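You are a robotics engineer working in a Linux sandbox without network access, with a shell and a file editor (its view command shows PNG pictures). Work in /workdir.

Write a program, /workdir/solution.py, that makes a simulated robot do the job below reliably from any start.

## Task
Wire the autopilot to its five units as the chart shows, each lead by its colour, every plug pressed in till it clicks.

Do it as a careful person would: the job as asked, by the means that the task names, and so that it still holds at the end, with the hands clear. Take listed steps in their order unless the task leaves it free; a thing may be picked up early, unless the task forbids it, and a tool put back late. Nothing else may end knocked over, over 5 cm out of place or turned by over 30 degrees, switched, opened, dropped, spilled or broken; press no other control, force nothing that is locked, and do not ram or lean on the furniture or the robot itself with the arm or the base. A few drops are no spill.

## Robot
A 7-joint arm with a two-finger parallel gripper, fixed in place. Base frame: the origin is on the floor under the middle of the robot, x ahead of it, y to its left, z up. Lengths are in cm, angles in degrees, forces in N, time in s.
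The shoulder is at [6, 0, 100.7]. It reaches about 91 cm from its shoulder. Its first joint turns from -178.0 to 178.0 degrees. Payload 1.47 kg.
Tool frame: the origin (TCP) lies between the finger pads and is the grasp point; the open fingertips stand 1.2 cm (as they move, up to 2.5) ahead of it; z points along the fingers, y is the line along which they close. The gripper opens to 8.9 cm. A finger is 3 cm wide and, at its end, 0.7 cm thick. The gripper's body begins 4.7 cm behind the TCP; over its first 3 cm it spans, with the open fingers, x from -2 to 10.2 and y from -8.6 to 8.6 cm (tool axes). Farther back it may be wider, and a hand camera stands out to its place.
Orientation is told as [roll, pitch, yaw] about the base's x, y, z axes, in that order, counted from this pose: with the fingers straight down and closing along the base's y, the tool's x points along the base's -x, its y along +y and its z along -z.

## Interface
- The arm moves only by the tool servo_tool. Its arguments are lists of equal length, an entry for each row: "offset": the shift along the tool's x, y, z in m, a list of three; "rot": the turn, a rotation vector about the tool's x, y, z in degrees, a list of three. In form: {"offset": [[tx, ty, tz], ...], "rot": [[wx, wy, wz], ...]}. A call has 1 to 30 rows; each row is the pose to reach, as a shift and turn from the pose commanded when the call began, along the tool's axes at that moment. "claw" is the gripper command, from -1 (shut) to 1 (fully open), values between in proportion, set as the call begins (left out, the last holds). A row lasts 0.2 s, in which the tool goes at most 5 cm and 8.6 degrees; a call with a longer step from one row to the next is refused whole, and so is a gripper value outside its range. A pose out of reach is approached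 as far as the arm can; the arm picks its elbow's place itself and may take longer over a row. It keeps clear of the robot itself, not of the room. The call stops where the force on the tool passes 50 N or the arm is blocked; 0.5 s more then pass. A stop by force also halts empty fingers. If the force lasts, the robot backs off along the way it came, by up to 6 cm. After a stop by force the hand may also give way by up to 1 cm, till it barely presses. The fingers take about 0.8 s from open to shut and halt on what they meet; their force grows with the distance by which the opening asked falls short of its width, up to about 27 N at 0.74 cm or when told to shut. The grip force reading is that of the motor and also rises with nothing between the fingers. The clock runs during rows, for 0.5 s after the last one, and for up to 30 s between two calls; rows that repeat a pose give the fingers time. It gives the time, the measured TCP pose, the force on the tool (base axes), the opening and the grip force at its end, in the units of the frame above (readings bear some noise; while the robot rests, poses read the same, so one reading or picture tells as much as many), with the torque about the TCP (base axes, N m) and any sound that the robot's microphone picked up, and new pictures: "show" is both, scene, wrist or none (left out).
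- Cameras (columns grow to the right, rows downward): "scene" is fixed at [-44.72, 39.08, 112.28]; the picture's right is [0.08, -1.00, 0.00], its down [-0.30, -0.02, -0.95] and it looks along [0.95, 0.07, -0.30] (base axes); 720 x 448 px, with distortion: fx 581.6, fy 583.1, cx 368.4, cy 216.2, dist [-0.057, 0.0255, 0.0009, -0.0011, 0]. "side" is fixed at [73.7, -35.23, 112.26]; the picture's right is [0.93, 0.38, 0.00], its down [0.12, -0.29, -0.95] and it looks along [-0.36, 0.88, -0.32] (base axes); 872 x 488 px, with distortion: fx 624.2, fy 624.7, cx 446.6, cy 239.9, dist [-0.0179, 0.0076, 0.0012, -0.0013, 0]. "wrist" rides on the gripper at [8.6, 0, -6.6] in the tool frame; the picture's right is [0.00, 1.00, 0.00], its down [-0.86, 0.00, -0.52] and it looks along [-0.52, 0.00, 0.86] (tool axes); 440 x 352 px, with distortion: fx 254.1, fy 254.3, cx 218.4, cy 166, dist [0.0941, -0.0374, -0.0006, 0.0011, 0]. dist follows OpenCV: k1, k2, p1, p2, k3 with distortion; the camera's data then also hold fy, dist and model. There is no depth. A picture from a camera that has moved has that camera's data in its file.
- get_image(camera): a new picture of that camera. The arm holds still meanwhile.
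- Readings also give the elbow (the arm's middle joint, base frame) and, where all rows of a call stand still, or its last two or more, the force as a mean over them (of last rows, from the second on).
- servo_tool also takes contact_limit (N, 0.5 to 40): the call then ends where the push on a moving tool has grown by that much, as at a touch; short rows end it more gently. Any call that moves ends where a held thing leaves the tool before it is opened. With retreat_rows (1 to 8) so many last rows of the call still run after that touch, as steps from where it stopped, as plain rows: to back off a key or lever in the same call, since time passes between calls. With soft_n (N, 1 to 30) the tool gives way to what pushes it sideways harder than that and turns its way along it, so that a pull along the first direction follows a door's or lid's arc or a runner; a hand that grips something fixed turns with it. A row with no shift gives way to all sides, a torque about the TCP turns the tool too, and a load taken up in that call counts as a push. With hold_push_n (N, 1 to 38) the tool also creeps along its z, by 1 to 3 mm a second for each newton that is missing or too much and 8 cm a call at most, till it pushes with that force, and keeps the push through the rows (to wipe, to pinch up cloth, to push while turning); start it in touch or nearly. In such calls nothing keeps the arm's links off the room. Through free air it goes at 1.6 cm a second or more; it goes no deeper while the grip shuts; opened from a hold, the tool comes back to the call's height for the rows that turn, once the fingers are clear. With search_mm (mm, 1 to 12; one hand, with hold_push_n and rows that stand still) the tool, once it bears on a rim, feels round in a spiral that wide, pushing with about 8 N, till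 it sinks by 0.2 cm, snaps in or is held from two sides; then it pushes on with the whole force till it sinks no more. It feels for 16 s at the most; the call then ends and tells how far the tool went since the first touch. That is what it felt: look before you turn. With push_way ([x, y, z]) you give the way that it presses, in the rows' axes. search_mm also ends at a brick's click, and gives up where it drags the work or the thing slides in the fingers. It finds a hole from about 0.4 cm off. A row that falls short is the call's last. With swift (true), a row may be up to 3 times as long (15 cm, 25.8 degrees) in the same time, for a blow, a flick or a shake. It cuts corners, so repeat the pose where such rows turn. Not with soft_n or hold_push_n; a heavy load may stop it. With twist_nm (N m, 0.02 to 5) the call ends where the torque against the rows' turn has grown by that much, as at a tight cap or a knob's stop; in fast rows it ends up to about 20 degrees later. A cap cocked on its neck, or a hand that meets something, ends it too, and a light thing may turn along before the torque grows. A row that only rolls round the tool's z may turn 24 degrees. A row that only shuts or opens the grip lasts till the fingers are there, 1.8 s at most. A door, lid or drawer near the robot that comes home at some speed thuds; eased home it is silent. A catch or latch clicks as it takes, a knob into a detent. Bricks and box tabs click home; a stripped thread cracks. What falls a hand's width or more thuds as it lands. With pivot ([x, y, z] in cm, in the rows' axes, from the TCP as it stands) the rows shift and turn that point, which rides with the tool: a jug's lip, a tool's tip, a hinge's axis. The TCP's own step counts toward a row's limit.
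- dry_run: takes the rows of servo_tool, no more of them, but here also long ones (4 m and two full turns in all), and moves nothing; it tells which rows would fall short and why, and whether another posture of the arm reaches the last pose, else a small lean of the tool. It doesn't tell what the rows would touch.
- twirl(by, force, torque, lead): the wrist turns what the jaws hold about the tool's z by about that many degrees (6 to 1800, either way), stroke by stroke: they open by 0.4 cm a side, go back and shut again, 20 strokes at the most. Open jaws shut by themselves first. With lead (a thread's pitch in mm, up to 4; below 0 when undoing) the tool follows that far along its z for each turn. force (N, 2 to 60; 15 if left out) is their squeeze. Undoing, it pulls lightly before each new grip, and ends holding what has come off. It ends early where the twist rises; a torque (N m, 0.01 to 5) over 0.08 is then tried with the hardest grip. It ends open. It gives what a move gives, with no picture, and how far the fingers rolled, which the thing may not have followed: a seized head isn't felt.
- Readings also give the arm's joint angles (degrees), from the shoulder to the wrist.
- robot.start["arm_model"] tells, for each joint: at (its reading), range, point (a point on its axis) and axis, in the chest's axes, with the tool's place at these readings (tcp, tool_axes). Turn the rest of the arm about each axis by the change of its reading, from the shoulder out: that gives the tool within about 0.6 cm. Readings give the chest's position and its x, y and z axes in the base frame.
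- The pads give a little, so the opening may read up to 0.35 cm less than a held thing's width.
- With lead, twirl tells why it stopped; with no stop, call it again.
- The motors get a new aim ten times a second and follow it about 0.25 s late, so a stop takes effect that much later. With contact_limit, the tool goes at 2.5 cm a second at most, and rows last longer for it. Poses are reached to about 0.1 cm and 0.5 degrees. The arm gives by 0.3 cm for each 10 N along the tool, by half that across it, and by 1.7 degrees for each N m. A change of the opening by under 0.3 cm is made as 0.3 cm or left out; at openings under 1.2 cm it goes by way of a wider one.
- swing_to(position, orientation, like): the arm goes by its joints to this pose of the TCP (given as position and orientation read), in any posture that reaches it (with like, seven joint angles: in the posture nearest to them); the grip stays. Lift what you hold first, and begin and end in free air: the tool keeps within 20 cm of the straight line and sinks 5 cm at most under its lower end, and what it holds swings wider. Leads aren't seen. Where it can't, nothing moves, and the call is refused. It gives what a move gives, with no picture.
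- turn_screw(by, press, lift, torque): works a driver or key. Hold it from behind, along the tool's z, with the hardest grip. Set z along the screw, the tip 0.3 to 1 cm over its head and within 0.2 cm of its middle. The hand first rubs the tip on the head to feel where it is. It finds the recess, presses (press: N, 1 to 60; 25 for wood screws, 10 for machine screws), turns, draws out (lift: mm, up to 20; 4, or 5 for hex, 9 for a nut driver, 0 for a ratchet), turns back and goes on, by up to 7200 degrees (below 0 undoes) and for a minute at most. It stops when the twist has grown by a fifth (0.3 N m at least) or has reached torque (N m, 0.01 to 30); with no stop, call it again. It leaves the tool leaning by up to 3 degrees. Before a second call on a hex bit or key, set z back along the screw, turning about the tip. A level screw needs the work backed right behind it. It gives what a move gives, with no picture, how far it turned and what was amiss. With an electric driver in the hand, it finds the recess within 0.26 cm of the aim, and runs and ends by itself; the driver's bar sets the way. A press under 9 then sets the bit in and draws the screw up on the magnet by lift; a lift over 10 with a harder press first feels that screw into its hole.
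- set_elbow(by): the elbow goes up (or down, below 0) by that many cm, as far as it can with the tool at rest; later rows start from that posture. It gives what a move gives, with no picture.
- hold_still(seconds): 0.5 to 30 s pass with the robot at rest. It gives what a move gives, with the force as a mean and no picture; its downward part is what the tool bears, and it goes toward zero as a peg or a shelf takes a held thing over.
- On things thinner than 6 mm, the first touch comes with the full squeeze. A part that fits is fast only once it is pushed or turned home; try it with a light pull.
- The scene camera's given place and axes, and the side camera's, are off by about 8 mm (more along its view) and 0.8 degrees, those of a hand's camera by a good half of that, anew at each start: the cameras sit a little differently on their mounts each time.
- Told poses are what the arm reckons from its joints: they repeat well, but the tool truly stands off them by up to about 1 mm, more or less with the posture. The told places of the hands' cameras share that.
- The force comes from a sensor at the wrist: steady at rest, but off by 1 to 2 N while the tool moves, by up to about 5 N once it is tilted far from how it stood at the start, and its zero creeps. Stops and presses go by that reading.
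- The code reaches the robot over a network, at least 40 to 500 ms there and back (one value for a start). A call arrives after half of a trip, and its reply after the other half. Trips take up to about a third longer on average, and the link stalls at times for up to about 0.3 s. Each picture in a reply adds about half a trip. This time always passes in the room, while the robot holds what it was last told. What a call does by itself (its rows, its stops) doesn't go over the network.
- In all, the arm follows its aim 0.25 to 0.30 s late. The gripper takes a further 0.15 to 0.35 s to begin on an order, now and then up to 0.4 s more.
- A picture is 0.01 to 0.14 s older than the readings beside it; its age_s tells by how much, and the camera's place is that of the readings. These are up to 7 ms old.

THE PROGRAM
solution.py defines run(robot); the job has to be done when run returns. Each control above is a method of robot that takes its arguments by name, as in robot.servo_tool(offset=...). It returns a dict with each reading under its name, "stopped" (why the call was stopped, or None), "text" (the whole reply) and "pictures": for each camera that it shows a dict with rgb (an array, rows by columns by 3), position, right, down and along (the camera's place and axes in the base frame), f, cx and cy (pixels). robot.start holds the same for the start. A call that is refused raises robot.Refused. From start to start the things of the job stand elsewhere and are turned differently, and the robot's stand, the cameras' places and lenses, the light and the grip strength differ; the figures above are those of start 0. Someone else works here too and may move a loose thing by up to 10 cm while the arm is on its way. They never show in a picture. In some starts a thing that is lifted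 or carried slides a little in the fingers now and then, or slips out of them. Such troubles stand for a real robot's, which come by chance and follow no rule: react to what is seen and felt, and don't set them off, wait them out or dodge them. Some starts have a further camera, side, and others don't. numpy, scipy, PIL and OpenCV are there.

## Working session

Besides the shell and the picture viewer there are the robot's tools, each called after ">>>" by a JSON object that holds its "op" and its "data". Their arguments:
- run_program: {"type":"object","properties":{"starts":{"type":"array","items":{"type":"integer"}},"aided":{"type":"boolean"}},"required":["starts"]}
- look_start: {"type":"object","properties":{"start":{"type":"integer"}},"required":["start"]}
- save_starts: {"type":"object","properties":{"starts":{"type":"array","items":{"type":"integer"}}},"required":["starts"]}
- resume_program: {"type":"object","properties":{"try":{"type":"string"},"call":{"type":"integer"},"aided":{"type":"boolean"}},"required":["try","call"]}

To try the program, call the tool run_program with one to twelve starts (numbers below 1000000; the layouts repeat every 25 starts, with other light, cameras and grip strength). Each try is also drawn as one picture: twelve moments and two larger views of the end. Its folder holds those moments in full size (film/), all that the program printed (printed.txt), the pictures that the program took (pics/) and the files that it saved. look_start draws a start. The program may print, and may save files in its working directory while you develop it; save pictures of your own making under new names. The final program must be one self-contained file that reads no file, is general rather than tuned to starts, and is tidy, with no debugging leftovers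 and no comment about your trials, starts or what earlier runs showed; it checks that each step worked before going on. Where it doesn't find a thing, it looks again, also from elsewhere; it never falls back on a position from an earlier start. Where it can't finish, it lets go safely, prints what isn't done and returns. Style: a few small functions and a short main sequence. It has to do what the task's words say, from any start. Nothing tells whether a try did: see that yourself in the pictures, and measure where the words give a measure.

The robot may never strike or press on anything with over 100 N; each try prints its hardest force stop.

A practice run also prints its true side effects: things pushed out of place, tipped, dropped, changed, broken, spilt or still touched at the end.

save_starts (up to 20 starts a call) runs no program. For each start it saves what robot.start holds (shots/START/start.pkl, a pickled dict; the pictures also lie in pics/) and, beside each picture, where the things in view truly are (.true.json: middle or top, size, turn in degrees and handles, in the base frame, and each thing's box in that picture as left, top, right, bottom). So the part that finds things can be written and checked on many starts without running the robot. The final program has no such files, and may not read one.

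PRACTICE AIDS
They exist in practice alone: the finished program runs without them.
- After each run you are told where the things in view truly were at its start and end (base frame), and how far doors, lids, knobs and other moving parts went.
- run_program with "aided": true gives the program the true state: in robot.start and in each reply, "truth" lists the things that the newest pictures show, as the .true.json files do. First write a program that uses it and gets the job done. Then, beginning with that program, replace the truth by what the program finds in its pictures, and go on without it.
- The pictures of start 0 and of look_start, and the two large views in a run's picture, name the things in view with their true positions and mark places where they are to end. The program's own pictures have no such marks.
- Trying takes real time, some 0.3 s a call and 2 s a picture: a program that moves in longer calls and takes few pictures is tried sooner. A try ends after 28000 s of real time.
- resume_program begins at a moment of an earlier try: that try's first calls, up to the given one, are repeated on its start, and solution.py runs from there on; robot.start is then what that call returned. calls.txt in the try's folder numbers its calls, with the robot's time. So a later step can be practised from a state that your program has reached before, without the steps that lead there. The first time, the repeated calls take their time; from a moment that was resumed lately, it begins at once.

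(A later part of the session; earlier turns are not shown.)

```bash
cd /workdir && ls && wc -l src/*.py && cat build.py && cat src/h_act.py
```

```text
build.py
callof.sh
dbg.sh
dev
ends.py
final_a.py
pics
runs
shots
sm.sh
solution.py
src
src_bak_0520
src_bak_0820
src_bak_0930
src_bak_1015
src_bak_1245
src_bak_1345
src_bak_1700
start0
  121 src/a_base.py
  128 src/b_kin.py
  132 src/c_world.py
  130 src/d_arm.py
  229 src/e_see.py
  245 src/f_leads.py
  318 src/g_plan.py
  410 src/h_act.py
 1713 total
import sys,glob,re
src=''.join(open(f).read() for f in sorted(glob.glob('/workdir/src/*.py')))
mode=sys.argv[1] if len(sys.argv)>1 else 'dev'
open('/workdir/dev/lib.py','w').write(src+'\nprint = builtins.print\n')
if mode=='final': src=''.join(l for l in src.splitlines(True) if not l.rstrip().endswith('#D'))
elif mode!='dev': src+='\n'+open(mode).read()
open('/workdir/solution.py','w').write(src)


# ---------------------------------------------------------------- handling the plugs

def holding(arm):
    """Whether the jaws' opening is that of a plug."""
    return arm.grip is not None and .95 < arm.width < 2.2


def aim_again(arm, world, link, grip):
    """Looks at the plug from close by and returns the grip, set right unless the lead's own cord blurs the view."""
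    TAG[0] = 'ready'  #D
    outline = Outline([arm.look()], world.colour[link], link, carry(grip.plug, -UP * BODY / 2), grip.across)
    if outline.windows:
        plug = outline.fit(grip.plug, LEVEL)
        print('   ready', round(outline.match(plug), 2), round(outline.match(grip.plug, 0), 2), (inv(grip.plug) @ plug)[:3, 3], off(plug, link, world))  #D
        if outline.match(plug) > .8 and norm(plug[:3, 3] - grip.plug[:3, 3]) < 1:
            return grip._replace(plug=plug, tool=plug @ inv(grip.plug) @ grip.tool)
        if outline.match(grip.plug, strictness=0) > .7:
            return grip
    raise Trouble('the plug is not where it was seen')


def close_on(arm, world, link, grip, sizes):
    """Shuts the jaws on a plug till they hold it by one of these sizes, if any are named.
    A flat plug may jam by its edges or roll the wrong way: then the jaws come again, shifted or rolled."""
    level = grip.plug if grip.plug[2, 2] < STANDING else aimed(grip.plug[:3, 3], grip.plug[:3, 2], UP)
    middle, least = carry(level, -UP * BODY / 2), 0
    for shift, roll in ((0, 0), (.8, 0), (-.8, 0), (0, 18), (0, -18), (0, 0)):
        tool = raised(level @ pose((0, shift, 0)) @ turn(z=roll) @ inv(level) @ grip.tool, abs(roll) / 30)
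        if arm.grip:
            if world.hand_room(tool, grip.opening)[0] < 0:
                continue
            arm.jaws(grip.opening)
            arm.slide(tool, contact_limit=8)
        arm.jaws(0)
        across = next((size for size in link.body if abs(arm.width - size) < .15), arm.width)
        if link.body[1] and across < 2.2:
            least = max(least, .95 if across > 1.8 else (sum(link.body) - across) / 2)
        plug = raised(level, np.clip(least + world.ground(middle) - world.height(middle), 0, .4))
        arm.grip = grip._replace(tool=arm.aim, held=squared(arm.tool, plug), across=across)
        if not sizes or across in sizes or not holding(arm) or grip.plug[2, 2] < STANDING:
            return
        print('   jammed', arm.width)  #D


def come_near(arm, world, plan):
    """Brings the hand, opened as far as the grip needs, to the start of its last straight way."""
    arm.travel(world, plan.run[0])
    arm.jaws(plan.grip.opening)
    arm.follow(plan.run[1:len(through(approach(plan.grip)))])


def come_down(arm, grip):
    """Goes the last way to a grip, feeling for anything under the fingers."""
    arm.slide(grip.tool @ pose((0, 0, 1 - APPROACH)))
    arm.slide(grip.tool, contact_limit=6)
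    if norm(arm.tool[:3, 3] - grip.tool[:3, 3]) > .5:
        TAG[0] = 'blocked'; arm.look(); print('   blocked', (inv(grip.tool) @ arm.tool)[:3, 3])  #D
        raise Trouble('something is in the way of the fingers')


def take(arm, world, link, plan, sizes):
    """Comes down on a plug, looks once more and grips it."""
    come_near(arm, world, plan)
    grip = aim_again(arm, world, link, plan.grip) if plan.grip.plug[2, 2] > STANDING else plan.grip
    come_down(arm, grip)
    close_on(arm, world, link, grip, sizes)
    TAG[0] = 'grip'; arm.look()  #D
    print('   grip', arm.width, (inv(grip.tool) @ arm.tool)[:3, 3], off(arm.tool @ arm.grip.held, link, world))  #D
    if not holding(arm):
        raise Trouble('the grip missed the plug')


def carry_out(arm, world, link, plan):
    """Carries the held plug along the plan's way; at its top the hanging lead may come to rest."""
    if world.seats(link): winding(world, link, plan.grip, list(forward(plan.run)[0])); print('   wind', *WIND)  #D
    world.leads[link], arm.way = np.zeros((0, 3)), plan.run
    if plan.rest is not None:
        world.expected[link] = plan.rest
    top = len(plan.run) - forward(plan.run[::-1])[0][:, 2, 3].round(1).argmax()
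    arm.follow(plan.run[:top])
    arm.wait(4)
    arm.follow(plan.run[top:])


def lay_down(arm, world, link, plan):
    """Carries what is held to over its resting place and lowers it by feel."""
    carry_out(arm, world, link, plan._replace(run=plan.run[:-len(between(*plan.stops[-2:]))]))
    arm.slide(plan.stops[-1], contact_limit=8)
    print('   laid', arm.tool[:3, 3] - plan.stops[-1][:3, 3])  #D


def rise(arm, world):
    """Takes the empty hand up over the cords; where one has caught on it, dips and goes round."""
    for attempt in range(8):
        short = 22 - world.height(carry(arm.aim, TIP * UP))
        if short < 2:
            break
        back = -arm.aim[:3, 2] * (1, 1, 0) * short / 2
        ways = [pose(UP * short + back * share) @ arm.aim for share in (1, .4, 0, -.5)]
        runs = [postures_along(world, between(arm.aim, tool), arm.joints) for tool in ways]
        costs = [(run[1] if run else 200) + 3 * index + 500 * (world.hand_room(tool, arm.width)[0] < 1)
                 for index, (run, tool) in enumerate(zip(runs, ways))]
        if not arm.slide(ways[np.argmin(costs)], contact_limit=5):
            print('   rise stopped', short.round(), world.height(carry(arm.aim, TIP * UP)).round(), str(arm.reply['stopped'])[:70])  #D
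            aside = arm.aim @ pose(((0, 4, -2), (0, -6, -2), (-4, 0, -2), (4, 2, -2))[attempt % 4])
            if world.hand_room(raised(aside, -2), arm.width)[0] > 1:
                arm.slide(raised(arm.aim, -2), contact_limit=5)
                arm.slide(raised(aside, -2), contact_limit=5)
    if arm.width < WIDE - .5:
        arm.jaws(WIDE)


def let_go(arm, world):
    """Opens the jaws a little and draws the hand back and up."""
    if world.height(carry(arm.aim, TIP * UP)) < 18:
        arm.jaws(min(max(arm.width, 1.2) + RELEASE, 4))
        arm.slide(arm.aim @ pose((0, 0, -APPROACH)), contact_limit=6)
    arm.grip = arm.way = None
    rise(arm, world)


def bear_down(arm, depth, limit):
    """Lowers the hand, yielding sideways, till it pushes with this force; tells whether a click was heard."""
    rows = [raised(arm.aim, -drop) for drop in np.arange(.1, depth, .1)]
    return 'snap' in str(arm.servo(rows, soft_n=2, contact_limit=limit).get('heard'))


def push(arm, force):
    """Pushes the held plug down with this force and eases off; tells whether it clicked."""
    return bear_down(arm, 2.2, force) | arm.ease_off()


def grip_higher(arm, above):
    """Takes a new, higher hold of the plug in the socket, with the hand over or under this pose."""
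    arm.jaws(arm.width + .6)
    arm.slide(raised(above, arm.tool[2, 3] + .35 - above[2, 3]))
    arm.jaws(0)


def press(arm, link, top):
    """Presses a plug whose pin has dipped below the socket's top; tells whether it clicked and whether it stalled.
    If it stalls nearly home, the fingers may bear on a cord: they then grip it higher. But a round plug that the
    hand takes all the way down without a click has a cord under it. One that clicks with the hand too high or too
    low has stuck or slid, and gets another push."""
    start, leeway = arm.aim, .3 if top - arm.tool[2, 3] > .5 else .18
    for force, higher in ((22, 0), (25, .35), (28, .7)):
        if higher:
            grip_higher(arm, start)
        clicked = push(arm, force)
        short = link.pin - (top + higher - arm.tool[2, 3])
        print('   press', force, clicked, arm.tool[:3, 3] - start[:3, 3], round(-short, 2))  #D
        astray = short > .4 or norm(arm.tool[:2, 3] - start[:2, 3]) > leeway
        if clicked or astray or (short < .19 and not link.body[1]):
            break
    if clicked and not higher and not -.37 < short < .13:
        print('   AGAIN')  #D
        grip_higher(arm, start)
        push(arm, 20)
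    return clicked, higher > 0 or (short < .4 and not clicked)


def feel_and_press(arm, link, over):
    """Touches down beside the socket to feel its top, then in rings round its middle, and presses where the pin
    dips in. Lifting between the touches keeps the plug from turning in the fingers.
    Tells whether it clicked and whether it stalled."""
    rings = [radius * heading(angle) for radius, step in ((0, 360), (.17, 60), (.34, 30))
             for angle in range(0, 360, step)]
    heights, pressed = [], False
    for shift in [-.7 * unit(over[:3, 2] * (1, 1, 0))] + rings:
        start = pose(shift + UP * (max(heights) + .25 - over[2, 3] if heights else 0)) @ over
        arm.slide(raised(arm.aim, start[2, 3] - arm.aim[2, 3]))
        arm.settle(start)
        if bear_down(arm, 1.7, 8):
            print('   EARLYCLICK')  #D
            push(arm, 20)
            return True, False
        touch = arm.tool[:3, 3]
        heights.append(touch[2])
        top, thin = max(heights[-4:]), link.hole[0] < .5
        if not holding(arm) or abs(top - over[2, 3] + HOVER) > .65:
            break
        if top - touch[2] > (.4 if thin and len(heights) > 2 else .1):
            print('   felt', np.array(heights) - over[2, 3] + HOVER)  #D
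            clicked, stalled = press(arm, link, top)
            if clicked or stalled or pressed or norm(arm.tool[:2, 3] - touch[:2]) > .3:
                return clicked, stalled
            heights, pressed = heights + [touch[2]] * 3, True
    print('   felt', np.array(heights) - over[2, 3] + HOVER)  #D
    return False, False


def press_home(arm, world, link, end):
    """Lowers the held plug into its socket and presses till it clicks, else lifts it out again.
    Tells whether it went home without stalling."""
    hover = aimed(world.socket(link, end) + (link.pin + HOVER) * UP, -UP, (arm.aim @ arm.grip.held)[:3, 0])
    over = hover @ inv(arm.grip.held)
    arm.slide(over)
    arm.wait(2)
    TAG[0] = 'hover'; arm.look()  #D
    print('   hover', arm.width, off(arm.tool @ arm.grip.held, link, world))  #D
    if not holding(arm):
        raise Trouble('the plug has slipped out of the fingers')
    clicked, stalled = feel_and_press(arm, link, over)
    if clicked:
        return not stalled
    TAG[0] = 'failed'; arm.look(); print('   failed', off(arm.tool @ arm.grip.held, link, world))  #D
    arm.slide(raised(arm.aim, over[2, 3] + .5 - arm.aim[2, 3]))
    if not holding(arm):
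        print('  LEFT')  #D
        world.seated.add((link, end))
        world.amiss[link] = end, .3
        world.pressed_again.add((link, end))
    raise Trouble('the plug did not click')


def locate(arm, world, link):
    """Looks for the lead's loose plugs: where they should be, where its cloud is thickest, then all over the table.
    A plug that shows nowhere may have been left standing in its socket."""
    everywhere = carry(world.board, [(-30, 4, 0), (30, 4, 0), (0, 6, 0), (-32, 18, 0), (32, 18, 0)])
    for place in (world.expected.get(link), None, *everywhere):
        if world.loose[link]:
            return
        low = world.leads[link][world.height(world.leads[link]) < 4]
        if place is None and len(low) > 100:
            place = world.expected[link] = low[cKDTree(low).query_ball_point(low, 1, return_length=True).argmax()]
        if place is not None:
            TAG[0] = 'locate'  #D
            survey(arm, world, place)
    if not world.loose[link]:
        print('  NOPLUG')  #D
        world.loose[link] = [raised(world.home(link, world.open_end(link)), .4)]


def choose(world, link, may_move):
    """The plan for the lead's next socket, or one that moves a plug that cannot be gripped well, and which it is."""
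    plugging = plan_plugging(world, link, best_grips(world, link, world.loose[link]))
    limit = np.inf if plugging is None else (plugging.cost - 20) * (may_move and plugging.cost > 40)
    moving = plan_moving(world, link, best_grips(world, link, world.loose[link], True)[:10]) if limit else None
    print(world.colour[link], world.open_end(link), 'plan', desc(world, plugging), 'move', desc(world, moving), 't', DBG[1].reply['clock'], 'n', len(LOG)); LOG[-1]['state'] = snap(world)  #D
    return (moving, False) if moving and moving.cost < limit else (plugging, True)


def plug_in(arm, world, link, may_move, may_pull=True):
    """One try at the lead's next socket. A plug that stands in it already is pressed as it is and, if that gives
    no click and it may be pulled, taken out and plugged in again."""
    locate(arm, world, link)
    end, world.expected[link] = world.open_end(link), world.loose[link][0][:3, 3]
    plan, plugging = choose(world, link, may_move)
    if plan is None:
        raise OutOfReach('the plug is out of reach')
    world.expected[link] = plan.grip.plug[:3, 3]
    world.failed.append(plan.grip.tool)
    sizes = [size for size in link.body if plugging and size and seatings(world, link, end, plan.grip.held, size)]
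    take(arm, world, link, plan, sizes)
    smoothly = norm(plan.grip.plug[:3, 3] - world.socket(link, end)) < 1.2 and push(arm, 22)
    if smoothly: print('  REPRESSED')  #D
    if may_pull and not smoothly:
        plan = plan_plugging(world, link, [arm.grip], arm.joints) if arm.grip.across in sizes else None
        if plugging: print('   then', desc(world, plan))  #D
        if plan is None:
            return
        carry_out(arm, world, link, plan)
        smoothly = press_home(arm, world, link, end)
    world.seated.add((link, end))
    world.trusted[link, end] = arm.pops if smoothly else None
    world.failed.clear()
    let_go(arm, world)


def put_down(arm, world, link):
    """Lays the held plug where it is easy to grip again, or else back where it was taken."""
    grip = arm.grip._replace(tool=arm.aim, plug=arm.aim @ arm.grip.held)
    plan = plan_moving(world, link, [grip], arm.joints)
    print('   put', desc(world, plan))  #D
    if plan:
        lay_down(arm, world, link, plan)
    elif arm.way is not None:
        world.expected[link] = arm.grip.plug[:3, 3]
        arm.follow(arm.way[norm(arm.way - arm.joints).argmin()::-1])
        arm.slide(raised(arm.grip.tool, .3), contact_limit=4)


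def tease_apart(arm, world, link):
    """Pinches the cord of a lead whose plugs cannot be gripped, and draws it aside."""
    locate(arm, world, link)
    plan = plan_moving(world, link, best_grips(world, link, cord_pieces(world, link), True)[:10], distance=8)
    print('  TEASE', desc(world, plan), len(LOG)); LOG[-1]['state'] = snap(world)  #D
    if plan:
        world.failed.append(plan.grip.tool)
        come_near(arm, world, plan)
        come_down(arm, plan.grip)
        arm.jaws(0)
        TAG[0] = 'pinch'; arm.look(); print('   pinch', arm.width)  #D
        lay_down(arm, world, link, plan._replace(run=plan.run[len(through(approach(plan.grip) + [plan.grip.tool])):]))


def plug_anew(arm, world, link, end, lift=0, may_pull=True):
    """Goes to work again on a plug that stands in its socket.
    One that the hand cannot get at, or that slips from the fingers, is taken to stand there still."""
    print('  UNPLUG', world.colour[link], end)  #D
    world.seated.remove((link, end))
    world.loose[link], seats = [raised(world.home(link, end), lift)], len(world.seated)
    try:
        plug_in(arm, world, link, False, may_pull)
    finally:
        if len(world.seated) == seats and not holding(arm) and (not arm.grip or arm.grip.across > .95):
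            world.seated.add((link, end))


def try_once(arm, world, link, step, *details):
    """Does one step on a lead and ends with the hand empty and clear. Returns how badly it went: 0, 1 if the plug
    was not caught or was lost, 2 if there was no way to it."""
    setback = 0
    try:
        step(arm, world, link, *details)
    except (Trouble, arm.robot.Refused) as trouble:
        print('  TROUBLE', str(trouble)[:100], 't', arm.reply['clock'])  #D
        print(f'{link.name}: {trouble}')
        setback = (not holding(arm)) + isinstance(trouble, OutOfReach)
    if holding(arm):
        with suppress(Trouble, arm.robot.Refused):
            put_down(arm, world, link)
    let_go(arm, world)
    world.loose[link] = []
    return setback


def mend(arm, world, link):
    """Looks again at a plug that is amiss. If it still stands in its socket, it is pressed again the first time,
    and taken out and plugged anew the next."""
    end, lift = world.amiss.pop(link)
    TAG[0] = 'mend'  #D
    survey(arm, world, world.socket(link, end))
    if (link, end) in world.seated:
        try_once(arm, world, link, plug_anew, end, lift, (link, end) in world.pressed_again)
        world.pressed_again ^= {(link, end)}


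def connect(arm, world, link):
    """Plugs in both ends of a lead, the unit's first, and looks whether they hold.
    If the second plug is too hard to get at, the first is taken out again to lay the lead anew."""
    stuck = misses = 0
    for attempt in range(14):
        seats = len(world.seats(link))
        if link in world.amiss:
            mend(arm, world, link)
        else:
            if misses > 1 and not seats:
                misses = try_once(arm, world, link, tease_apart)
            setback = try_once(arm, world, link, plug_in, attempt % 3 < 2)
            stuck, misses = stuck + 1 + setback, misses + 1 if setback else 0
        if len(world.seats(link)) > seats:
            stuck = 0
        elif stuck > 5 and len(world.seats(link)) == 1:
            try_once(arm, world, link, plug_anew, 1 - world.open_end(link))
            stuck = misses = 0
        if link not in world.unfinished():
            TAG[0] = 'done'  #D
            survey(arm, world, (world.socket(link, 0) + world.socket(link, 1)) / 2)
        if link not in world.unfinished() or stuck > 11:
            return


def wire_all(arm, world):
    """Works through the leads, then again through any that are not home.
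    The back row goes first, from its middle out, as the hand leans over the front row."""
    for _ in range(5):
        for link in sorted(LINKS, key=lambda link: abs(link.sockets[1][0]) - link.sockets[1][1]):
            if link in world.unfinished():
                connect(arm, world, link)
        TAG[0] = 'done'  #D
        survey(arm, world, world.board[:3, 3])
        inspect(arm, world)
        if not world.unfinished():
            return


def run(robot):
    arm, world = Arm(robot), None
    try:
        world = find_board(arm)
        DBG.extend([world, arm])  #D
        read_chart(arm, world)
        TAG[0] = 'first'  #D
        for x in (28, -28):
            survey(arm, world, carry(world.board, (x, 4, 0)))
        wire_all(arm, world)
    except (Trouble, robot.Refused) as trouble:
        print('Stopped early:', trouble)
        if world:
            with suppress(Trouble, robot.Refused):
                let_go(arm, world)
    finally:  #D
        if world: pickle.dump(dict(log=LOG, board=world.board, chart=world.chart, zero=arm.zero, fix=arm.mount_fix, tint=arm.tint), open('log.pkl', 'wb'))  #D
    missing = world.unfinished() if world else LINKS
    print('Not wired: ' + ', '.join(link.name for link in missing) if missing else 'All five leads are wired.')
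    print('t', arm.reply['clock'])  #D
DBG = []  #D
def snap(w): return dict(seated=[(LINKS.index(l), e) for l, e in w.seated], leads=[np.float32(w.leads[l]) for l in LINKS], loose=[list(w.loose[l]) for l in LINKS])  #D
def desc(w, p):  #D
    if not p: return 'none'  #D
    g = p.grip; loc = lambda x: carry(inv(w.board), x).round().astype(int)[:2]  #D
    return f"c{p.cost:.0f} g{g.cost:.0f} a{np.degrees(np.arcsin(g.held[2,2])):.0f}{'B' if g.held[0,2]>0 else 'A'} b{g.bend:.0f} w{g.across} at{loc(g.plug[:3,3])} y{np.degrees(np.arctan2(*(inv(w.board)@g.plug)[1::-1,2])):.0f} dip{-np.degrees(np.arcsin(np.clip(g.plug[2,2],-1,1))):.0f} roll{np.degrees(np.arcsin(g.plug[2,1])):.0f}" + (f" rest{loc(p.rest)} y{np.degrees(np.arctan2(*(inv(w.board)@p.stops[-1]@g.held)[1::-1,2])):.0f}" if p.rest is not None else '')  #D
def off(plug, link, w):  #D
    T = [t for t in LOG[-1]['truth'] or [] if t['name'] == w.colour[link] + ' plug']  #D
    if not T: return ''  #D
    m = carry(plug, -UP * (BODY - link.pin) / 2); t = min(T, key=lambda t: norm(m - t['centre']))  #D
    return f"true{plug[:3,:3].T @ (t['centre'] - m)} tilt {t['tilt']} vs {np.degrees(np.arccos(-plug[2,2])):.0f}"  #D
```

```bash
cd /workdir && cp -r src src_bak_1855 && cat src/a_base.py src/c_world.py src/d_arm.py
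```

```text
"""Wires the autopilot to its five units: looks, picks up each plug and presses it in till it clicks.

Lengths are in cm and angles in degrees. Poses are 4 x 4 matrices in the base frame.
The board's frame lies on the table under the autopilot, x to the right, y away from the robot.
A plug's frame lies in its front face, z along the pin, y along the wide side.
"""
from collections import namedtuple
from contextlib import suppress
from functools import cached_property
from itertools import product

import cv2
import numpy as np
from scipy import ndimage
from scipy.optimize import least_squares, linear_sum_assignment
from scipy.spatial import cKDTree
from scipy.spatial.transform import Rotation
from scipy.special import ndtr
import pickle, time  #D
np.set_printoptions(precision=2, suppress=True, linewidth=200)  #D
LOG = []  #D
import builtins  #D
def print(*a, **k):  #D
    with open('dbg.txt', 'a') as f: builtins.print(*a, file=f, **k)  #D

# ---------------------------------------------------------------- the parts

# sockets: the unit's and the autopilot's; hole and body: width, and thickness or 0 if round;
# line: the ends of the lead's line on the chart.
Link = namedtuple('Link', 'name sockets hole body pin line')
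LINKS = (
    Link('GPS', ((-15, 4.7, 2.8), (-4.2, 2.3, 3.2)), (1.3, .55), (1.7, 1.2), .9, ((-15.8, 17.3), (-4.5, 14.6))),
    Link('RADIO', ((0, 8.5, 3.2), (0, 2.3, 3.2)), (1.25, .85), (1.7, 1.2), 1.3, ((0, 21.8), (0, 14.6))),
    Link('HEIGHT', ((15, 4.7, 3.2), (4.2, 2.3, 3.2)), (.42, 0), (1.2, 0), 1.4, ((15.8, 17.4), (4.4, 14.6))),
    Link('PWR', ((-15, -3.3, 3.), (-4.2, -2.3, 3.2)), (.62, 0), (1.2, 0), 1., ((-15.8, 7.9), (-4.5, 9.1))),
    Link('BUZZER', ((15, -3.3, 2.8), (4.2, -2.3, 3.2)), (.42, 0), (1.2, 0), 1.4, ((15.8, 8.1), (4.4, 9.1))),
)
# The plate, the autopilot and the units: x from, x to, y from, y to, height.
CASES = ((-19.2, 19.2, -7, 11.8, .6), (-6.3, 6.3, -4.5, 4.6, 3.2), (-3.7, 3.7, 6.2, 10, 3.2),
         (-17.8, -12.2, 1.4, 7.2, 2.8), (12.2, 17.8, 1.9, 6.8, 3.2),
         (-17.8, -12.2, -5.8, -1.2, 3.), (12.2, 17.8, -5.8, -1.4, 2.8))
PALE_CASE = CASES[3]
BODY, RELIEF = 2.6, .9
CHART_WIDTH, CHART_HEIGHT, CHART_LEAN = 42, 30.5, 18
BENCH_HEIGHT = 73
WALL = 37  # how far behind the autopilot the bench ends
REGION = 22  # half the width of what one survey takes in
FACE_CLEAR = .3  # how far the pads stay behind a plug's face
APPROACH, HOVER = 4, .9  # the last straight way to a plug, and of a pin to its socket
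SEATED, DOUBTED = .3, .17  # how high over its socket a plug may show, and one that there is cause to doubt
ASKEW = 14  # how far a seated plug may seem to lean
RELEASE = 1.3  # how far the jaws open to let go
DRAG = .25  # the share by which a plug that is set down gets drawn in by its cord
TETHER = 20  # how much of a lead's cord may be drawn out
ARCH = 11.5  # how far a cord may stand off its seated plugs, on average
STANDING = -.75  # a plug whose pin points down more steeply than this stands
LEVEL = np.array([2000, .3, 3, .3, 2000, 2000])  # how firmly a fit holds a level plug's shifts and turns
# Shares of red, green and blue, with the plate's beige taken as grey.
CHROMA = {'red': (.57, .21, .22), 'yellow': (.448, .404, .148), 'green': (.21, .475, .315),
          'blue': (.17, .275, .555), 'white': (.31, .325, .365), 'paper orange': (.43, .335, .235)}
COLOURS = ('red', 'yellow', 'green', 'blue', 'white')
UP, NEARLY_UP = np.array([0, 0, 1.]), np.array([1e-6, 0, 1])
TAIL = -UP * (BODY + RELIEF)  # where the cord leaves a plug


class Trouble(Exception):
    """A step did not work."""


class OutOfReach(Trouble):
    """The hand cannot get at a plug."""


# ---------------------------------------------------------------- poses

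def unit(v):
    return v / np.linalg.norm(v, axis=-1, keepdims=True)


def norm(v):
    return np.linalg.norm(v, axis=-1)


def heading(angle):
    return np.array([np.cos(np.radians(angle)), np.sin(np.radians(angle)), 0])


def pose(place=(0, 0, 0), axes=np.eye(3)):
    out = np.eye(4)
    out[:3, :3], out[:3, 3] = axes, place
    return out


def turn(x=0, y=0, z=0):
    return pose(axes=Rotation.from_rotvec([x, y, z], degrees=True).as_matrix())


def aimed(place, z, x):
    """The pose at place with this z axis and its x axis as near to x as can be."""
    z = unit(np.asarray(z, float))
    y = unit(np.cross(z, x))
    return pose(place, np.c_[np.cross(y, z), y, z])


def raised(frame, height):
    return pose(UP * height) @ frame


def carry(frame, points):
    """Points given in a frame, or in each of a stack of frames, seen from outside."""
    points = np.asarray(points, float)
    if frame.ndim == 2:
        return points @ frame[:3, :3].T + frame[:3, 3]
    return points @ np.swapaxes(frame[:, :3, :3], 1, 2) + frame[:, None, :3, 3]


def grid(*axes):
    return np.stack(np.meshgrid(*axes, indexing='ij'), -1).reshape(-1, len(axes)).astype(float)


inv = np.linalg.inv


# ---------------------------------------------------------------- what is known of the room

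class World:
    """The board, the chart, the seated plugs and the leads, as last seen.
    trusted: for each plug that clicked at the first press, how many pops had been heard till then.
    amiss: for each lead with a plug that may stand in its socket but not home, that end and its lift."""

    def __init__(self, board):
        self.board, self.chart = board, None
        self.front = np.degrees(np.arctan2(-board[1, 1], -board[0, 1]))
        self.colour = {}
        self.seated, self.trusted, self.amiss, self.pressed_again = set(), {}, {}, set()
        self.leads = {link: np.zeros((0, 3)) for link in LINKS}
        self.loose = {link: [] for link in LINKS}
        self.expected, self.failed = {}, []

    def socket(self, link, end):
        return carry(self.board, link.sockets[end])

    def home(self, link, end, lean=0):
        """A plug's pose in its socket."""
        return aimed(self.socket(link, end), -UP, heading(self.front + lean))

    def seats(self, link):
        return [self.home(link, end) for end in (0, 1) if (link, end) in self.seated]

    def open_end(self, link):
        return next((end for end in (0, 1) if (link, end) not in self.seated), None)

    def unfinished(self):
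        return [link for link in LINKS if self.open_end(link) is not None or link in self.amiss]

    def loose_places(self, link):
        """Where the lead's loose plugs were seen, and where one should lie."""
        return [plug[:3, 3] for plug in self.loose[link]] + [self.expected.get(link, self.board[:3, 3])]

    def height(self, points):
        return points[..., 2] - self.board[2, 3]

    def ground(self, points):
        """The height of the top that lies under each point: the table's, the plate's or a case's."""
        x, y, _ = np.moveaxis(carry(inv(self.board), points), -1, 0)
        return np.max([top * ((x0 < x) & (x < x1) & (y0 < y) & (y < y1)) for x0, x1, y0, y1, top in CASES], 0)

    def solids(self):
        """Boxes, each as the pose of its middle and its half sizes."""
        boxes = [(self.board @ pose(((x0 + x1) / 2, (y0 + y1) / 2, 0)), ((x1 - x0) / 2, (y1 - y0) / 2, top))
                 for x0, x1, y0, y1, top in CASES]
        boxes += [(self.board @ pose(link.sockets[end]), (link.body[0] / 2, .6, BODY + RELIEF))
                  for link, end in self.seated]
        boxes.append((self.board @ pose((0, WALL + 50, 0)), (200, 50, 200)))
        if self.chart is None:
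            return boxes + [(self.board @ pose((0, 36, 0)), (40, 20, CHART_HEIGHT))]
        return boxes + [(self.chart @ pose((0, 8, CHART_HEIGHT / 2)), (CHART_WIDTH / 2, 8, CHART_HEIGHT / 2))]

    def gap(self, points):
        """The distance from points to the nearest solid thing on the table."""
        gaps = []
        for frame, half in self.solids():
            out = abs(carry(inv(frame), points)) - half
            gaps.append(norm(np.maximum(out, 0)) + np.minimum(out.max(-1), 0))
        return np.min(gaps, 0)

    def room(self, points):
        return np.minimum(self.gap(points), self.height(points))

    def hand_room(self, tools, width):
        """The least room round the hand at each pose, short of the margin that its bulk needs."""
        balls = hand_balls(width)
        points = carry(np.reshape(tools, (-1, 4, 4)), balls[:, :3])
        return (self.room(points) - balls[:, 3] - .5 * (balls[:, 3] > 0)).min(1)

    def arm_room(self, postures):
        """The least room round the forearm in each posture."""
        _, elbow, wrist = forward(postures)
        points = np.stack([elbow + f * (wrist - elbow) for f in (.3, .65, 1)], 1)
        return self.room(points).min(1) - 8

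    def ease(self, tool):
        """The strain of the best posture for a pose."""
        options = inverse(tool)
        return (strain(options) + excess(1 - self.arm_room(options))).min() if len(options) else np.inf

    def cords(self, but=None):
        return np.vstack([points for link, points in self.leads.items() if link is not but])

    def loop_room(self, postures):
        """How far the hand stays, in each posture, out of the space in which seated plugs' cords may arch."""
        balls = hand_balls(WIDE)[::3]
        points, rooms = carry(forward(postures)[0], balls[:, :3]), [np.full(len(postures), ARCH)]
        for link in LINKS:
            if tails := [carry(seat, TAIL) for seat in self.seats(link)]:
                rooms.append((np.mean([norm(points - tail) for tail in tails], 0) - balls[:, 3]).min(1) - ARCH)
        return np.min(rooms, 0)

    def lofty(self, postures, floor):
        """Whether each posture is clear of everything, with the whole hand this high over the table."""
        tools, balls = forward(postures)[0], hand_balls(WIDE)[::3]
        points = carry(tools, balls[:, :3])
        low = (self.height(points) - balls[:, 3]).min(1)
        room = (cKDTree(np.vstack([self.cords(), -UP])).query(points)[0] - balls[:, 3]).min(1)
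        return (low > floor) & (np.minimum(self.hand_room(tools, WIDE), room) > 2) & (self.arm_room(postures) > 1)


def postures_along(world, tools, start=None):
    """The easiest run of postures through the poses and its cost, or None."""
    last, cost, trail = None if start is None else start[None], np.zeros(1), []
    for tool in tools:
        options = inverse(tool)
        if not len(options):
            return None
        load = strain(options) + excess(1 - world.arm_room(options))
        keep = load < load.min() + 25
        options, load = options[keep], load[keep]
        if last is None:
            links, cost = np.zeros(len(options), int), load
        else:
            steps = .006 * (((options[:, None] - last) * JOINT_WEIGHT) ** 2).sum(2) + cost
            links, cost = steps.argmin(1), steps.min(1) + .2 * load
        trail.append((options, links))
        last = options
    cost += load
    run, index = [], cost.argmin()
    for options, links in trail[::-1]:
        run.insert(0, options[index])
        index = links[index]
    run = np.array(run if start is None else [start] + run)
    if any(straying(step) > 2 for step in np.stack([run[:-1], run[1:]], 1)) or world.arm_room(run).min() < -1:
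        return None
    return run[-len(tools):], cost.min()


# ---------------------------------------------------------------- moving

class Arm:
    """The robot's controls in terms of poses, with its last readings.
    zero: what the joints' readings lack; mount_fix: how the camera sits off its told place; tint: its colour cast;
    pops: how often a plug was heard to come unlatched."""

    def __init__(self, robot):
        self.robot, self.random = robot, np.random.default_rng(0)
        self.zero, self.mount_fix, self.tint = np.zeros(7), np.eye(4), np.ones(3)
        self.grip = self.way = None
        self.pops = 0
        self.note(robot.start)

    def drift(self, reply):
        """What takes the poses told in a reply to the true ones."""
        told, true = forward(reply['joint angles'] + np.outer((0, 1), self.zero))[0]
        return true @ inv(told)

    def note(self, reply, aim=None):
        if 'passed its limit' in str(reply['stopped']): print('   FORCE', str(reply['stopped'])[38:52], reply['clock'], carry(inv(DBG[0].board), reply['position']).round() if DBG else '')  #D
        if reply.get('heard') and 'snap' not in str(reply['heard']): print('   HEARD', reply['heard'], reply['clock'])  #D
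        self.pops += 'pop' in str(reply.get('heard'))
        self.reply, self.joints, self.width = reply, reply['joint angles'] + self.zero, reply['width']
        axes = Rotation.from_euler('xyz', reply['orientation'], True).as_matrix()
        self.tool = self.drift(reply) @ pose(reply['position'], axes) @ DOWN
        lost = aim is None or reply['stopped'] or norm(aim[:3, 3] - self.tool[:3, 3]) > .7
        self.aim = self.tool if lost else aim
        return reply

    def servo(self, tools, **options):
        rows = inv(self.aim) @ np.array(tools)
        return self.note(self.robot.servo_tool(
            offset=(rows[:, :3, 3] / 100).tolist(),
            rot=Rotation.from_matrix(rows[:, :3, :3]).as_rotvec(degrees=True).tolist(), **options), tools[-1])

    def slide(self, tool, **options):
        """A short straight move; tells whether it got there."""
        return not self.servo(between(self.aim, tool) + [tool], **options)['stopped']

    def settle(self, tool):
        """A short move, with what it fell short by made good."""
        self.slide(tool)
        self.aim = self.tool
        self.slide(tool)

    def ease_off(self):
        """Lets a downward push drop to a light touch; tells whether a click was heard."""
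        reply = self.servo([self.aim] * 5, hold_push_n=3, push_way=(-self.aim[2, :3]).tolist())
        self.aim = self.tool
        return 'snap' in str(reply.get('heard'))

    def jaws(self, width):
        self.servo([self.aim] * 6, claw=float(2 * width / WIDE - 1))

    def wait(self, seconds):
        self.note(self.robot.hold_still(seconds=seconds), self.aim)

    def swing(self, posture):
        """A move by the joints; tells whether the robot took the order."""
        tool, told = forward([posture, posture - self.zero])[0]
        angles = Rotation.from_matrix((told @ DOWN)[:3, :3]).as_euler('xyz', True).tolist()
        try:
            reply = self.robot.swing_to(position=told[:3, 3].tolist(), orientation=angles, like=posture.tolist())
        except self.robot.Refused:
            print('   refused', self.joints.round(), posture.round())  #D
            return False
        if self.note(reply, tool)['stopped']:
            raise Trouble('the arm was stopped: ' + str(reply['stopped']))
        return True

    def follow(self, postures):
        """Goes through a run of postures in as few swings as keep the hand on its way; where none does, by feel."""
        while len(postures):
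            run, count = np.vstack([self.joints, postures[:12]]), 1
            while count + 1 < len(run) and straying(run[:count + 2]) < 1.2:
                count += 1
            if straying(run[:count + 1]) > 2.5 or not self.swing(run[count]):
                print('   BYFEEL', count, straying(run[:count + 1]).round(1))  #D
                if self.servo(through([self.aim, *forward(postures[:count])[0]]), contact_limit=12)['stopped']:
                    raise Trouble('the arm was stopped')
            postures = postures[count:]

    def travel(self, world, goal, floor=16):
        """Goes to a posture high over everything, by way of another if the direct way is not clear."""
        for attempt in range(400):
            way = np.linspace(self.joints, goal, 24)
            if attempt:
                via = (self.joints + goal) / 2 + self.random.normal(0, min(5 + attempt / 4, 50), 7) / JOINT_WEIGHT / 2
                via = np.clip(via, LOW + 8, HIGH - 8)
                way = np.vstack([np.linspace(self.joints, via, 13), np.linspace(via, goal, 12)[1:]])
            ends = world.height(forward(way[[0, -1]])[0][:, :3, 3]).min()
            if not world.lofty(way[2:-2], min(floor, ends - 4.5)).all():
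                continue
            room = world.loop_room(way)
            if (room < np.repeat(room[[0, -1]], 12).clip(max=0) * np.linspace(-1, 1, 24) ** 4 - attempt / 60).any():
                continue
            if strain(way).max() > strain(way[[0, -1]]).max() + 15 + attempt / 8:
                continue
            corners = way[[0, 12, -1] if attempt else [0, -1]]
            if all(self.swing(posture) for first, last in zip(corners, corners[1:])
                   for posture in np.linspace(first, last, int(abs((last - first) * JOINT_WEIGHT).max() / 45) + 2)[1:]):
                return
        raise Trouble('no free way for the arm')

    def look(self):
        """A picture from the hand's camera, once the arm is at rest."""
        self.wait(.5)
        reply = self.robot.get_image(camera='wrist')
        LOG.append(dict(pic=reply['pictures']['wrist'], joints=np.array(self.reply['joint angles']), tool=self.tool, width=self.width, truth=reply.get('truth'), tag=TAG[0]))  #D
        return View(reply['pictures']['wrist'], self)

    def look_at(self, world, target, side, slant, distance, floor=17):
        """A picture of the target from this side and this far off the plumb line, or None if out of reach."""
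        back = heading(side) * np.sin(np.radians(slant)) + UP * np.cos(np.radians(slant))
        camera = aimed(target + distance * back, -back, heading(side + 90))
        options = np.vstack([inverse(camera @ turn(z=roll) @ inv(MOUNT))[::2] for roll in range(0, 360, 20)])
        if not len(options):
            return None
        cost = strain(options) + norm((options - self.joints) * JOINT_WEIGHT) / 30
        options = options[np.argsort(cost)[:(cost < 15).sum()]]
        with suppress(Trouble):
            for some in np.array_split(options, len(options) // 40 + 1):
                if len(some) and (clear := world.lofty(some, floor) & (world.loop_room(some) > 0)).any():
                    self.travel(world, some[clear][0])
                    return self.look()
        return None
TAG = ['']  #D
```

```bash
cd /workdir && cat src/f_leads.py
```

```text
# ---------------------------------------------------------------- the leads

def plug_parts(link, across):
    """The corners of a plug's body, of its strain relief with the start of the cord, and of its pin."""
    def ring(radius, z):
        return [(*(radius * heading(a))[:2], z) for a in range(0, 360, 30)]

    wide, thick = link.body
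    if thick:
        body = grid((-.5, .5), (-.5, .5), (0, -1)) * (wide + thick - across, across, BODY)
        pin = grid((-.5, .5), (-.5, .5), (0, 1)) * (*np.roll(link.hole, int(across == wide)) - .08, link.pin)
    else:
        body = np.array(ring(wide / 2, 0) + ring(wide / 2, -BODY))
        pin = np.array(ring(link.hole[0] / 2 - .03, 0) + ring(link.hole[0] / 2 - .03, link.pin))
    return body, np.array(ring(.37, -BODY) + ring(.25, -BODY - RELIEF) + ring(.18, -BODY - RELIEF - .4)), pin


class Outline:
    """Compares a plug's outline at any pose with the colour that the pictures show round one place."""

    def __init__(self, views, colour, link, middle, across=None):
        self.parts, self.windows = plug_parts(link, across or link.body[0]), []
        for view in views:
            size = view.focal[0] / carry(inv(view.camera), middle)[2]
            steps = np.arange(-int(3 * size), int(3 * size) + 1, 1 + int(size / 14))
            pixels = grid(steps, steps)
            pixels = (pixels[norm(pixels) < 3 * size] + view.pixels(middle)).astype(int)
            pixels = pixels[((pixels >= 0) & (pixels < view.rgb.shape[1::-1])).all(1)]
            pixels = pixels[view.free[pixels[:, 1], pixels[:, 0]] > 0]
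            if len(pixels) > .35 * len(steps) ** 2:
                self.windows.append((view, np.float32(pixels), view.mask(colour)[pixels[:, 1], pixels[:, 0]], size))

    def distances(self, plug):
        """For each picture, how far each pixel lies outside the plug's outline, in cm."""
        for view, pixels, _, size in self.windows:
            nearest = []
            for part in self.parts:
                corners = cv2.convexHull(np.float32(view.pixels(carry(plug, part))))[:, 0]
                normals = unit((np.roll(corners, -1, 0) - corners)[:, ::-1] * np.float32((1, -1)))
                nearest.append((normals @ pixels.T - (normals * corners).sum(1)[:, None]).max(0))
            outside = np.minimum(*nearest[:2])
            pin_in_front = (view.camera[:3, 3] - plug[:3, 3]) @ plug[:3, 2] > 0
            yield (np.maximum(outside, -nearest[2]) if pin_in_front else outside) / size

    def errors(self, plug, blur=.07):
        return np.concatenate([np.clip(.5 - outside / (3 * blur), 0, 1) - window[2]
                               for outside, window in zip(self.distances(plug), self.windows)])

    def match(self, plug, strictness=1):
        """Near 1 where the colour fills the outline and, as strictly as asked, keeps inside it."""
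        def share(values):
            return values.sum() / max(len(values), 1)

        return np.mean([share(colour[outside < -.08]) - strictness * share(colour[abs(outside - .25) < .13])
                        for outside, (_, _, colour, _) in zip(self.distances(plug), self.windows)])

    def fit(self, plug, stiffness, blurs=(.2, .07)):
        """The best pose near this one. stiffness: how firmly each of its shifts and turns is held."""
        def moved(v):
            return plug @ pose(v[:3] - UP * BODY / 2) @ turn(*v[3:] * 30) @ pose(UP * BODY / 2)

        v = np.zeros(6)
        for blur in blurs:
            v = least_squares(lambda u: np.r_[self.errors(moved(u - 1), blur), (u - 1) * stiffness], v + 1,
                              diff_step=.01, max_nfev=10, xtol=2e-3, ftol=1e-4).x - 1
        return moved(v)


def carve(world, views, colour, centre):
    """The points round the centre that show this colour in every picture, and how strongly."""
    def agreed(points, spread):
        seen = np.array([view.read(np.where(telling, cv2.dilate(view.mask(colour), np.ones((spread,) * 2)), np.nan),
                                   points, np.nan) for view, telling in zip(views, tellings)])
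        return np.where(np.isfinite(seen).sum(0) >= 3, np.nan_to_num(seen, nan=1).min(0), 0)

    paper = carry(world.chart, grid((-.52, .52), [0], (0, 1.02)) * (CHART_WIDTH, 0, CHART_HEIGHT))
    gps = carry(world.board, grid(PALE_CASE[:2], PALE_CASE[2:4], (0, PALE_CASE[4])))
    tellings = [view.free & view.beside([paper, gps] * (colour == 'white')) for view in views]
    cells = carry(pose((*centre[:2], world.board[2, 3])), grid(*[np.arange(-REGION, REGION)] * 2, np.arange(19)) + .5)
    cells = cells[agreed(cells, 15) > .4]
    points = (cells[:, None] + grid(*[(-.375, -.125, .125, .375)] * 3)).reshape(-1, 3)
    points = points[agreed(points, 3) > .4]
    points = points[world.gap(points) > np.where(world.height(points) > 7, .8, .2)]
    return points, agreed(points, 1)


def settled(world, outline, link, plug):
    """The plug laid exactly level, flat or on edge, if the pictures show it nearly so."""
    along, middle = unit(plug[:3, 2] * (1, 1, 0)), carry(plug, -UP * BODY / 2)
    above = world.height(middle) - world.ground(middle)
    if abs(plug[2, 2]) > .16 or abs(above - .75) > .45:
        return plug
    flat = aimed(middle + along * BODY / 2 + (.6 - above) * UP, along, UP)
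    if not link.body[1]:
        level = outline.fit(flat, LEVEL, [.07])
        return level if outline.match(level) > outline.match(plug) - .1 else plug
    poses = [outline.fit(flat, LEVEL, [.07]),
             outline.fit(raised(flat, .25) @ turn(z=90), LEVEL[[1, 0, 2, 4, 3, 5]], [.07]), plug]
    return poses[np.argmax([outline.match(p) for p in poses] + np.array([.04, .04, 0]))]


def best_fit(world, outline, link, middle):
    """The plug's pose round a place, tried from several beginnings and the other way round."""
    def misfit(plug):
        sunk = -world.room(carry(plug, np.vstack(outline.parts))).min()
        return norm(outline.errors(plug)) * (1 + excess(sunk - .15))

    lying = aimed((1.1, 0, 0), (1, 0, 0), UP)
    starts = [min((pose(middle) @ turn(z=yaw) @ turn(y=dip) @ lying for yaw in range(0, 360, 20)),
                  key=lambda plug: norm(outline.errors(plug, .2))) for dip in (0, 35, 75)]
    starts.append(starts[0] @ pose(-2.2 * UP) @ turn(x=180))
    rolls = (0, 60, 120) if link.body[1] else (0,)
    return min((outline.fit(start @ turn(z=roll), .3) for start in starts for roll in rolls), key=misfit)


def find_plugs(world, views, link, points, strength):
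    """The poses of the lead's loose plugs, fitted to the thick places of its cloud."""
    if len(points) < 50:
        return []
    tree, plugs = cKDTree(points), []
    bulk = np.array([strength[near].sum() for near in tree.query_ball_point(points, .8)])
    bulk[world.height(points) > 7] = 0
    bulk[world.ground(points) > 3] *= 1.6  # on the autopilot a plug is partly hidden and shows thinner
    for seated in world.seated:
        bulk[norm(points - world.socket(*seated) - 1.3 * UP) < 1.9] = 0
    for _ in range(6):
        if bulk.max() < 55 or len(plugs) == 2 - len(world.seats(link)):
            break
        near = tree.query_ball_point(points[bulk.argmax()], 1.3)
        middle = np.average(points[near], 0, bulk[near] ** 2)
        bulk[norm(points - middle) < 1.7] = 0
        outline = Outline(views, world.colour[link], link, middle)
        if len(outline.windows) < 3:
            continue
        plug = best_fit(world, outline, link, middle)
        FITS.append((link, 0, outline.match(plug), plug))  #D
        if outline.match(plug) > .62 and all(norm(plug[:3, 3] - other[:3, 3]) > 1 for other in plugs):
            plugs.append(settled(world, outline, link, plug))
            bulk[norm(points - carry(plug, -UP * 1.6)) < 2] = 0
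    return plugs
FITS = []  #D


def cord_of(points, plugs):
    """The part of a cloud that hangs together with these plugs, with their true shape in place of their blur."""
    if not plugs or not len(points):
        return points
    bodies = carry(np.array(plugs), grid((-.3, .3), (-.5, 0, .5), np.arange(-BODY, .1, .2))).reshape(-1, 3)
    points = np.vstack([bodies, points])
    cells = np.int32((points - points.min(0)) / 1.6)
    filled = np.zeros(cells.max(0) + 1, bool)
    filled[tuple(cells.T)] = True
    labels = ndimage.label(filled, np.ones((3, 3, 3)))[0][tuple(cells.T)]
    keep = np.isin(labels, labels[:len(bodies)]) & (cKDTree(bodies).query(points)[0] > 1.5)
    return np.vstack([bodies, points[keep]])


def showing(views, world, link, end):
    """The pictures in which the fingers hide neither this socket nor a plug in it."""
    points = world.socket(link, end) + grid((-1, 1), (-1, 1), (0, 2))
    return [view for view in views if view.read(view.free, points).min() > .99]


def check_seats(world, views):
    """Takes back each seated plug whose socket the pictures show open."""
    for link, end in list(world.seated):
        socket = world.board @ pose(link.sockets[end])
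        holes = sum(find_hole(view, socket, link.hole, .3) is not None for view in showing(views, world, link, end))
        if holes: print('  UNSEATED' if holes > 1 else '  HOLE', f'{world.colour[link][0]}{end} {holes}')  #D
        if holes > 1:
            world.seated.remove((link, end))
            world.expected[link] = socket[:3, 3]


def foot_edges(view, link, home, lifts):
    """For each lift of a seated plug, how sharply the picture changes across the near foot of its body."""
    eye = carry(inv(home), view.camera[:3, 3])
    ways = np.array([heading(np.degrees(np.arctan2(eye[1], eye[0])) + angle) for angle in range(-50, 51, 10)])
    size = (link.body[::-1] / (abs(ways[:, :2]) + 1e-9)).min(1, keepdims=True) if link.body[1] else link.body[0]
    foot = carry(home, ways * size / 2) + lifts[:, None, None] * UP
    above, below = view.colours(foot + .08 * UP), view.colours(foot - .08 * UP)
    return np.sqrt(norm(above - below) / (norm(above + below) + 400)).mean(1)


def lift_of(views, colour, link, home):
    """How high a plug shows over its socket: by its outline if that is plainly high or askew, else by its foot."""
    outline = Outline(views, colour, link, home[:3, 3] + UP * BODY / 2)
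    if len(outline.windows) > 1:
        plug = outline.fit(home, np.array([.3, .3, .3, .3, .3, 3]))
        lift = (carry(plug, -UP * BODY / 2) - carry(home, -UP * BODY / 2))[2]
        if outline.match(plug) > .6 and (lift > .5 or -plug[2, 2] < np.cos(np.radians(ASKEW))):
            return max(lift, .5)
    lifts = np.arange(-.2, 1, .02)
    edges = np.mean([foot_edges(view, link, home, lifts) for view in views], 0)
    return lifts[ndimage.gaussian_filter1d(edges, 2).argmax()]


def inspect(arm, world):
    """Looks at the seated plugs from low down and notes those that are not right home."""
    TAG[0] = 'inspect'  #D
    views = look_round(arm, world)
    out = []  #D
    for link, end in world.seated:
        home = world.home(link, end)
        near = [view for view in showing(views, world, link, end) if norm(view.camera[:3, 3] - home[:3, 3]) < 36]
        if len(near) > 1:
            lift = lift_of(near, world.colour[link], link, home)
            out.append(f'{world.colour[link][0]}{end}{"" if world.trusted.get((link, end)) == arm.pops else "?"} {len(near)}/{lift:.2f}')  #D
            if lift > (SEATED if world.trusted.get((link, end)) == arm.pops else DOUBTED):
                world.amiss[link] = end, lift
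    print('  LIFTED' if world.amiss else '   lifts', len(views), *sorted(out), [world.colour[l][0] + str(world.amiss[l][0]) for l in world.amiss])  #D


def renew(world, views, centre):
    """Replaces what is known of the leads round a place by what these pictures show."""
    def unseen(points):
        inside = abs(points - centre)[:, :2].max(1) < REGION - 1
        return ~inside | (np.sum([view.read(view.free, points) > .9 for view in views], 0) < 3)

    check_seats(world, views)
    for link in LINKS:
        points, strength = carve(world, views, world.colour[link], centre)
        found = find_plugs(world, views, link, points, strength)
        kept = [plug for plug in world.loose[link] if unseen(carry(plug, [3 * UP, -5 * UP])).any()
                and all(norm(plug[:3, 3] - other[:3, 3]) > 1.5 for other in found)]
        world.loose[link] = (found + kept)[:2 - len(world.seats(link))]
        points = np.vstack([world.leads[link][unseen(world.leads[link])], points])
        world.leads[link] = cord_of(points, world.loose[link] + world.seats(link))


def survey(arm, world, centre):
    """Looks at a place from four sides and renews what is known of the leads there."""
    views, first = [], arm.random.uniform(-25, 25) + world.front
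    centre = np.array([*centre[:2], world.board[2, 3] + 2])
    for side in (0, 90, 180, 270, 45, 315, 135, 225):
        for slant in (30, 16) if len(views) < 4 else ():
            view = arm.look_at(world, centre, first + side, slant, 33)
            if view:
                views.append(view)
                break
    if len(views) >= 3:
        LOG[-1]['centre'] = centre; LOG[-1]['n'] = len(views); LOG[-1]['before'] = snap(world)  #D
        renew(world, views, centre)
```

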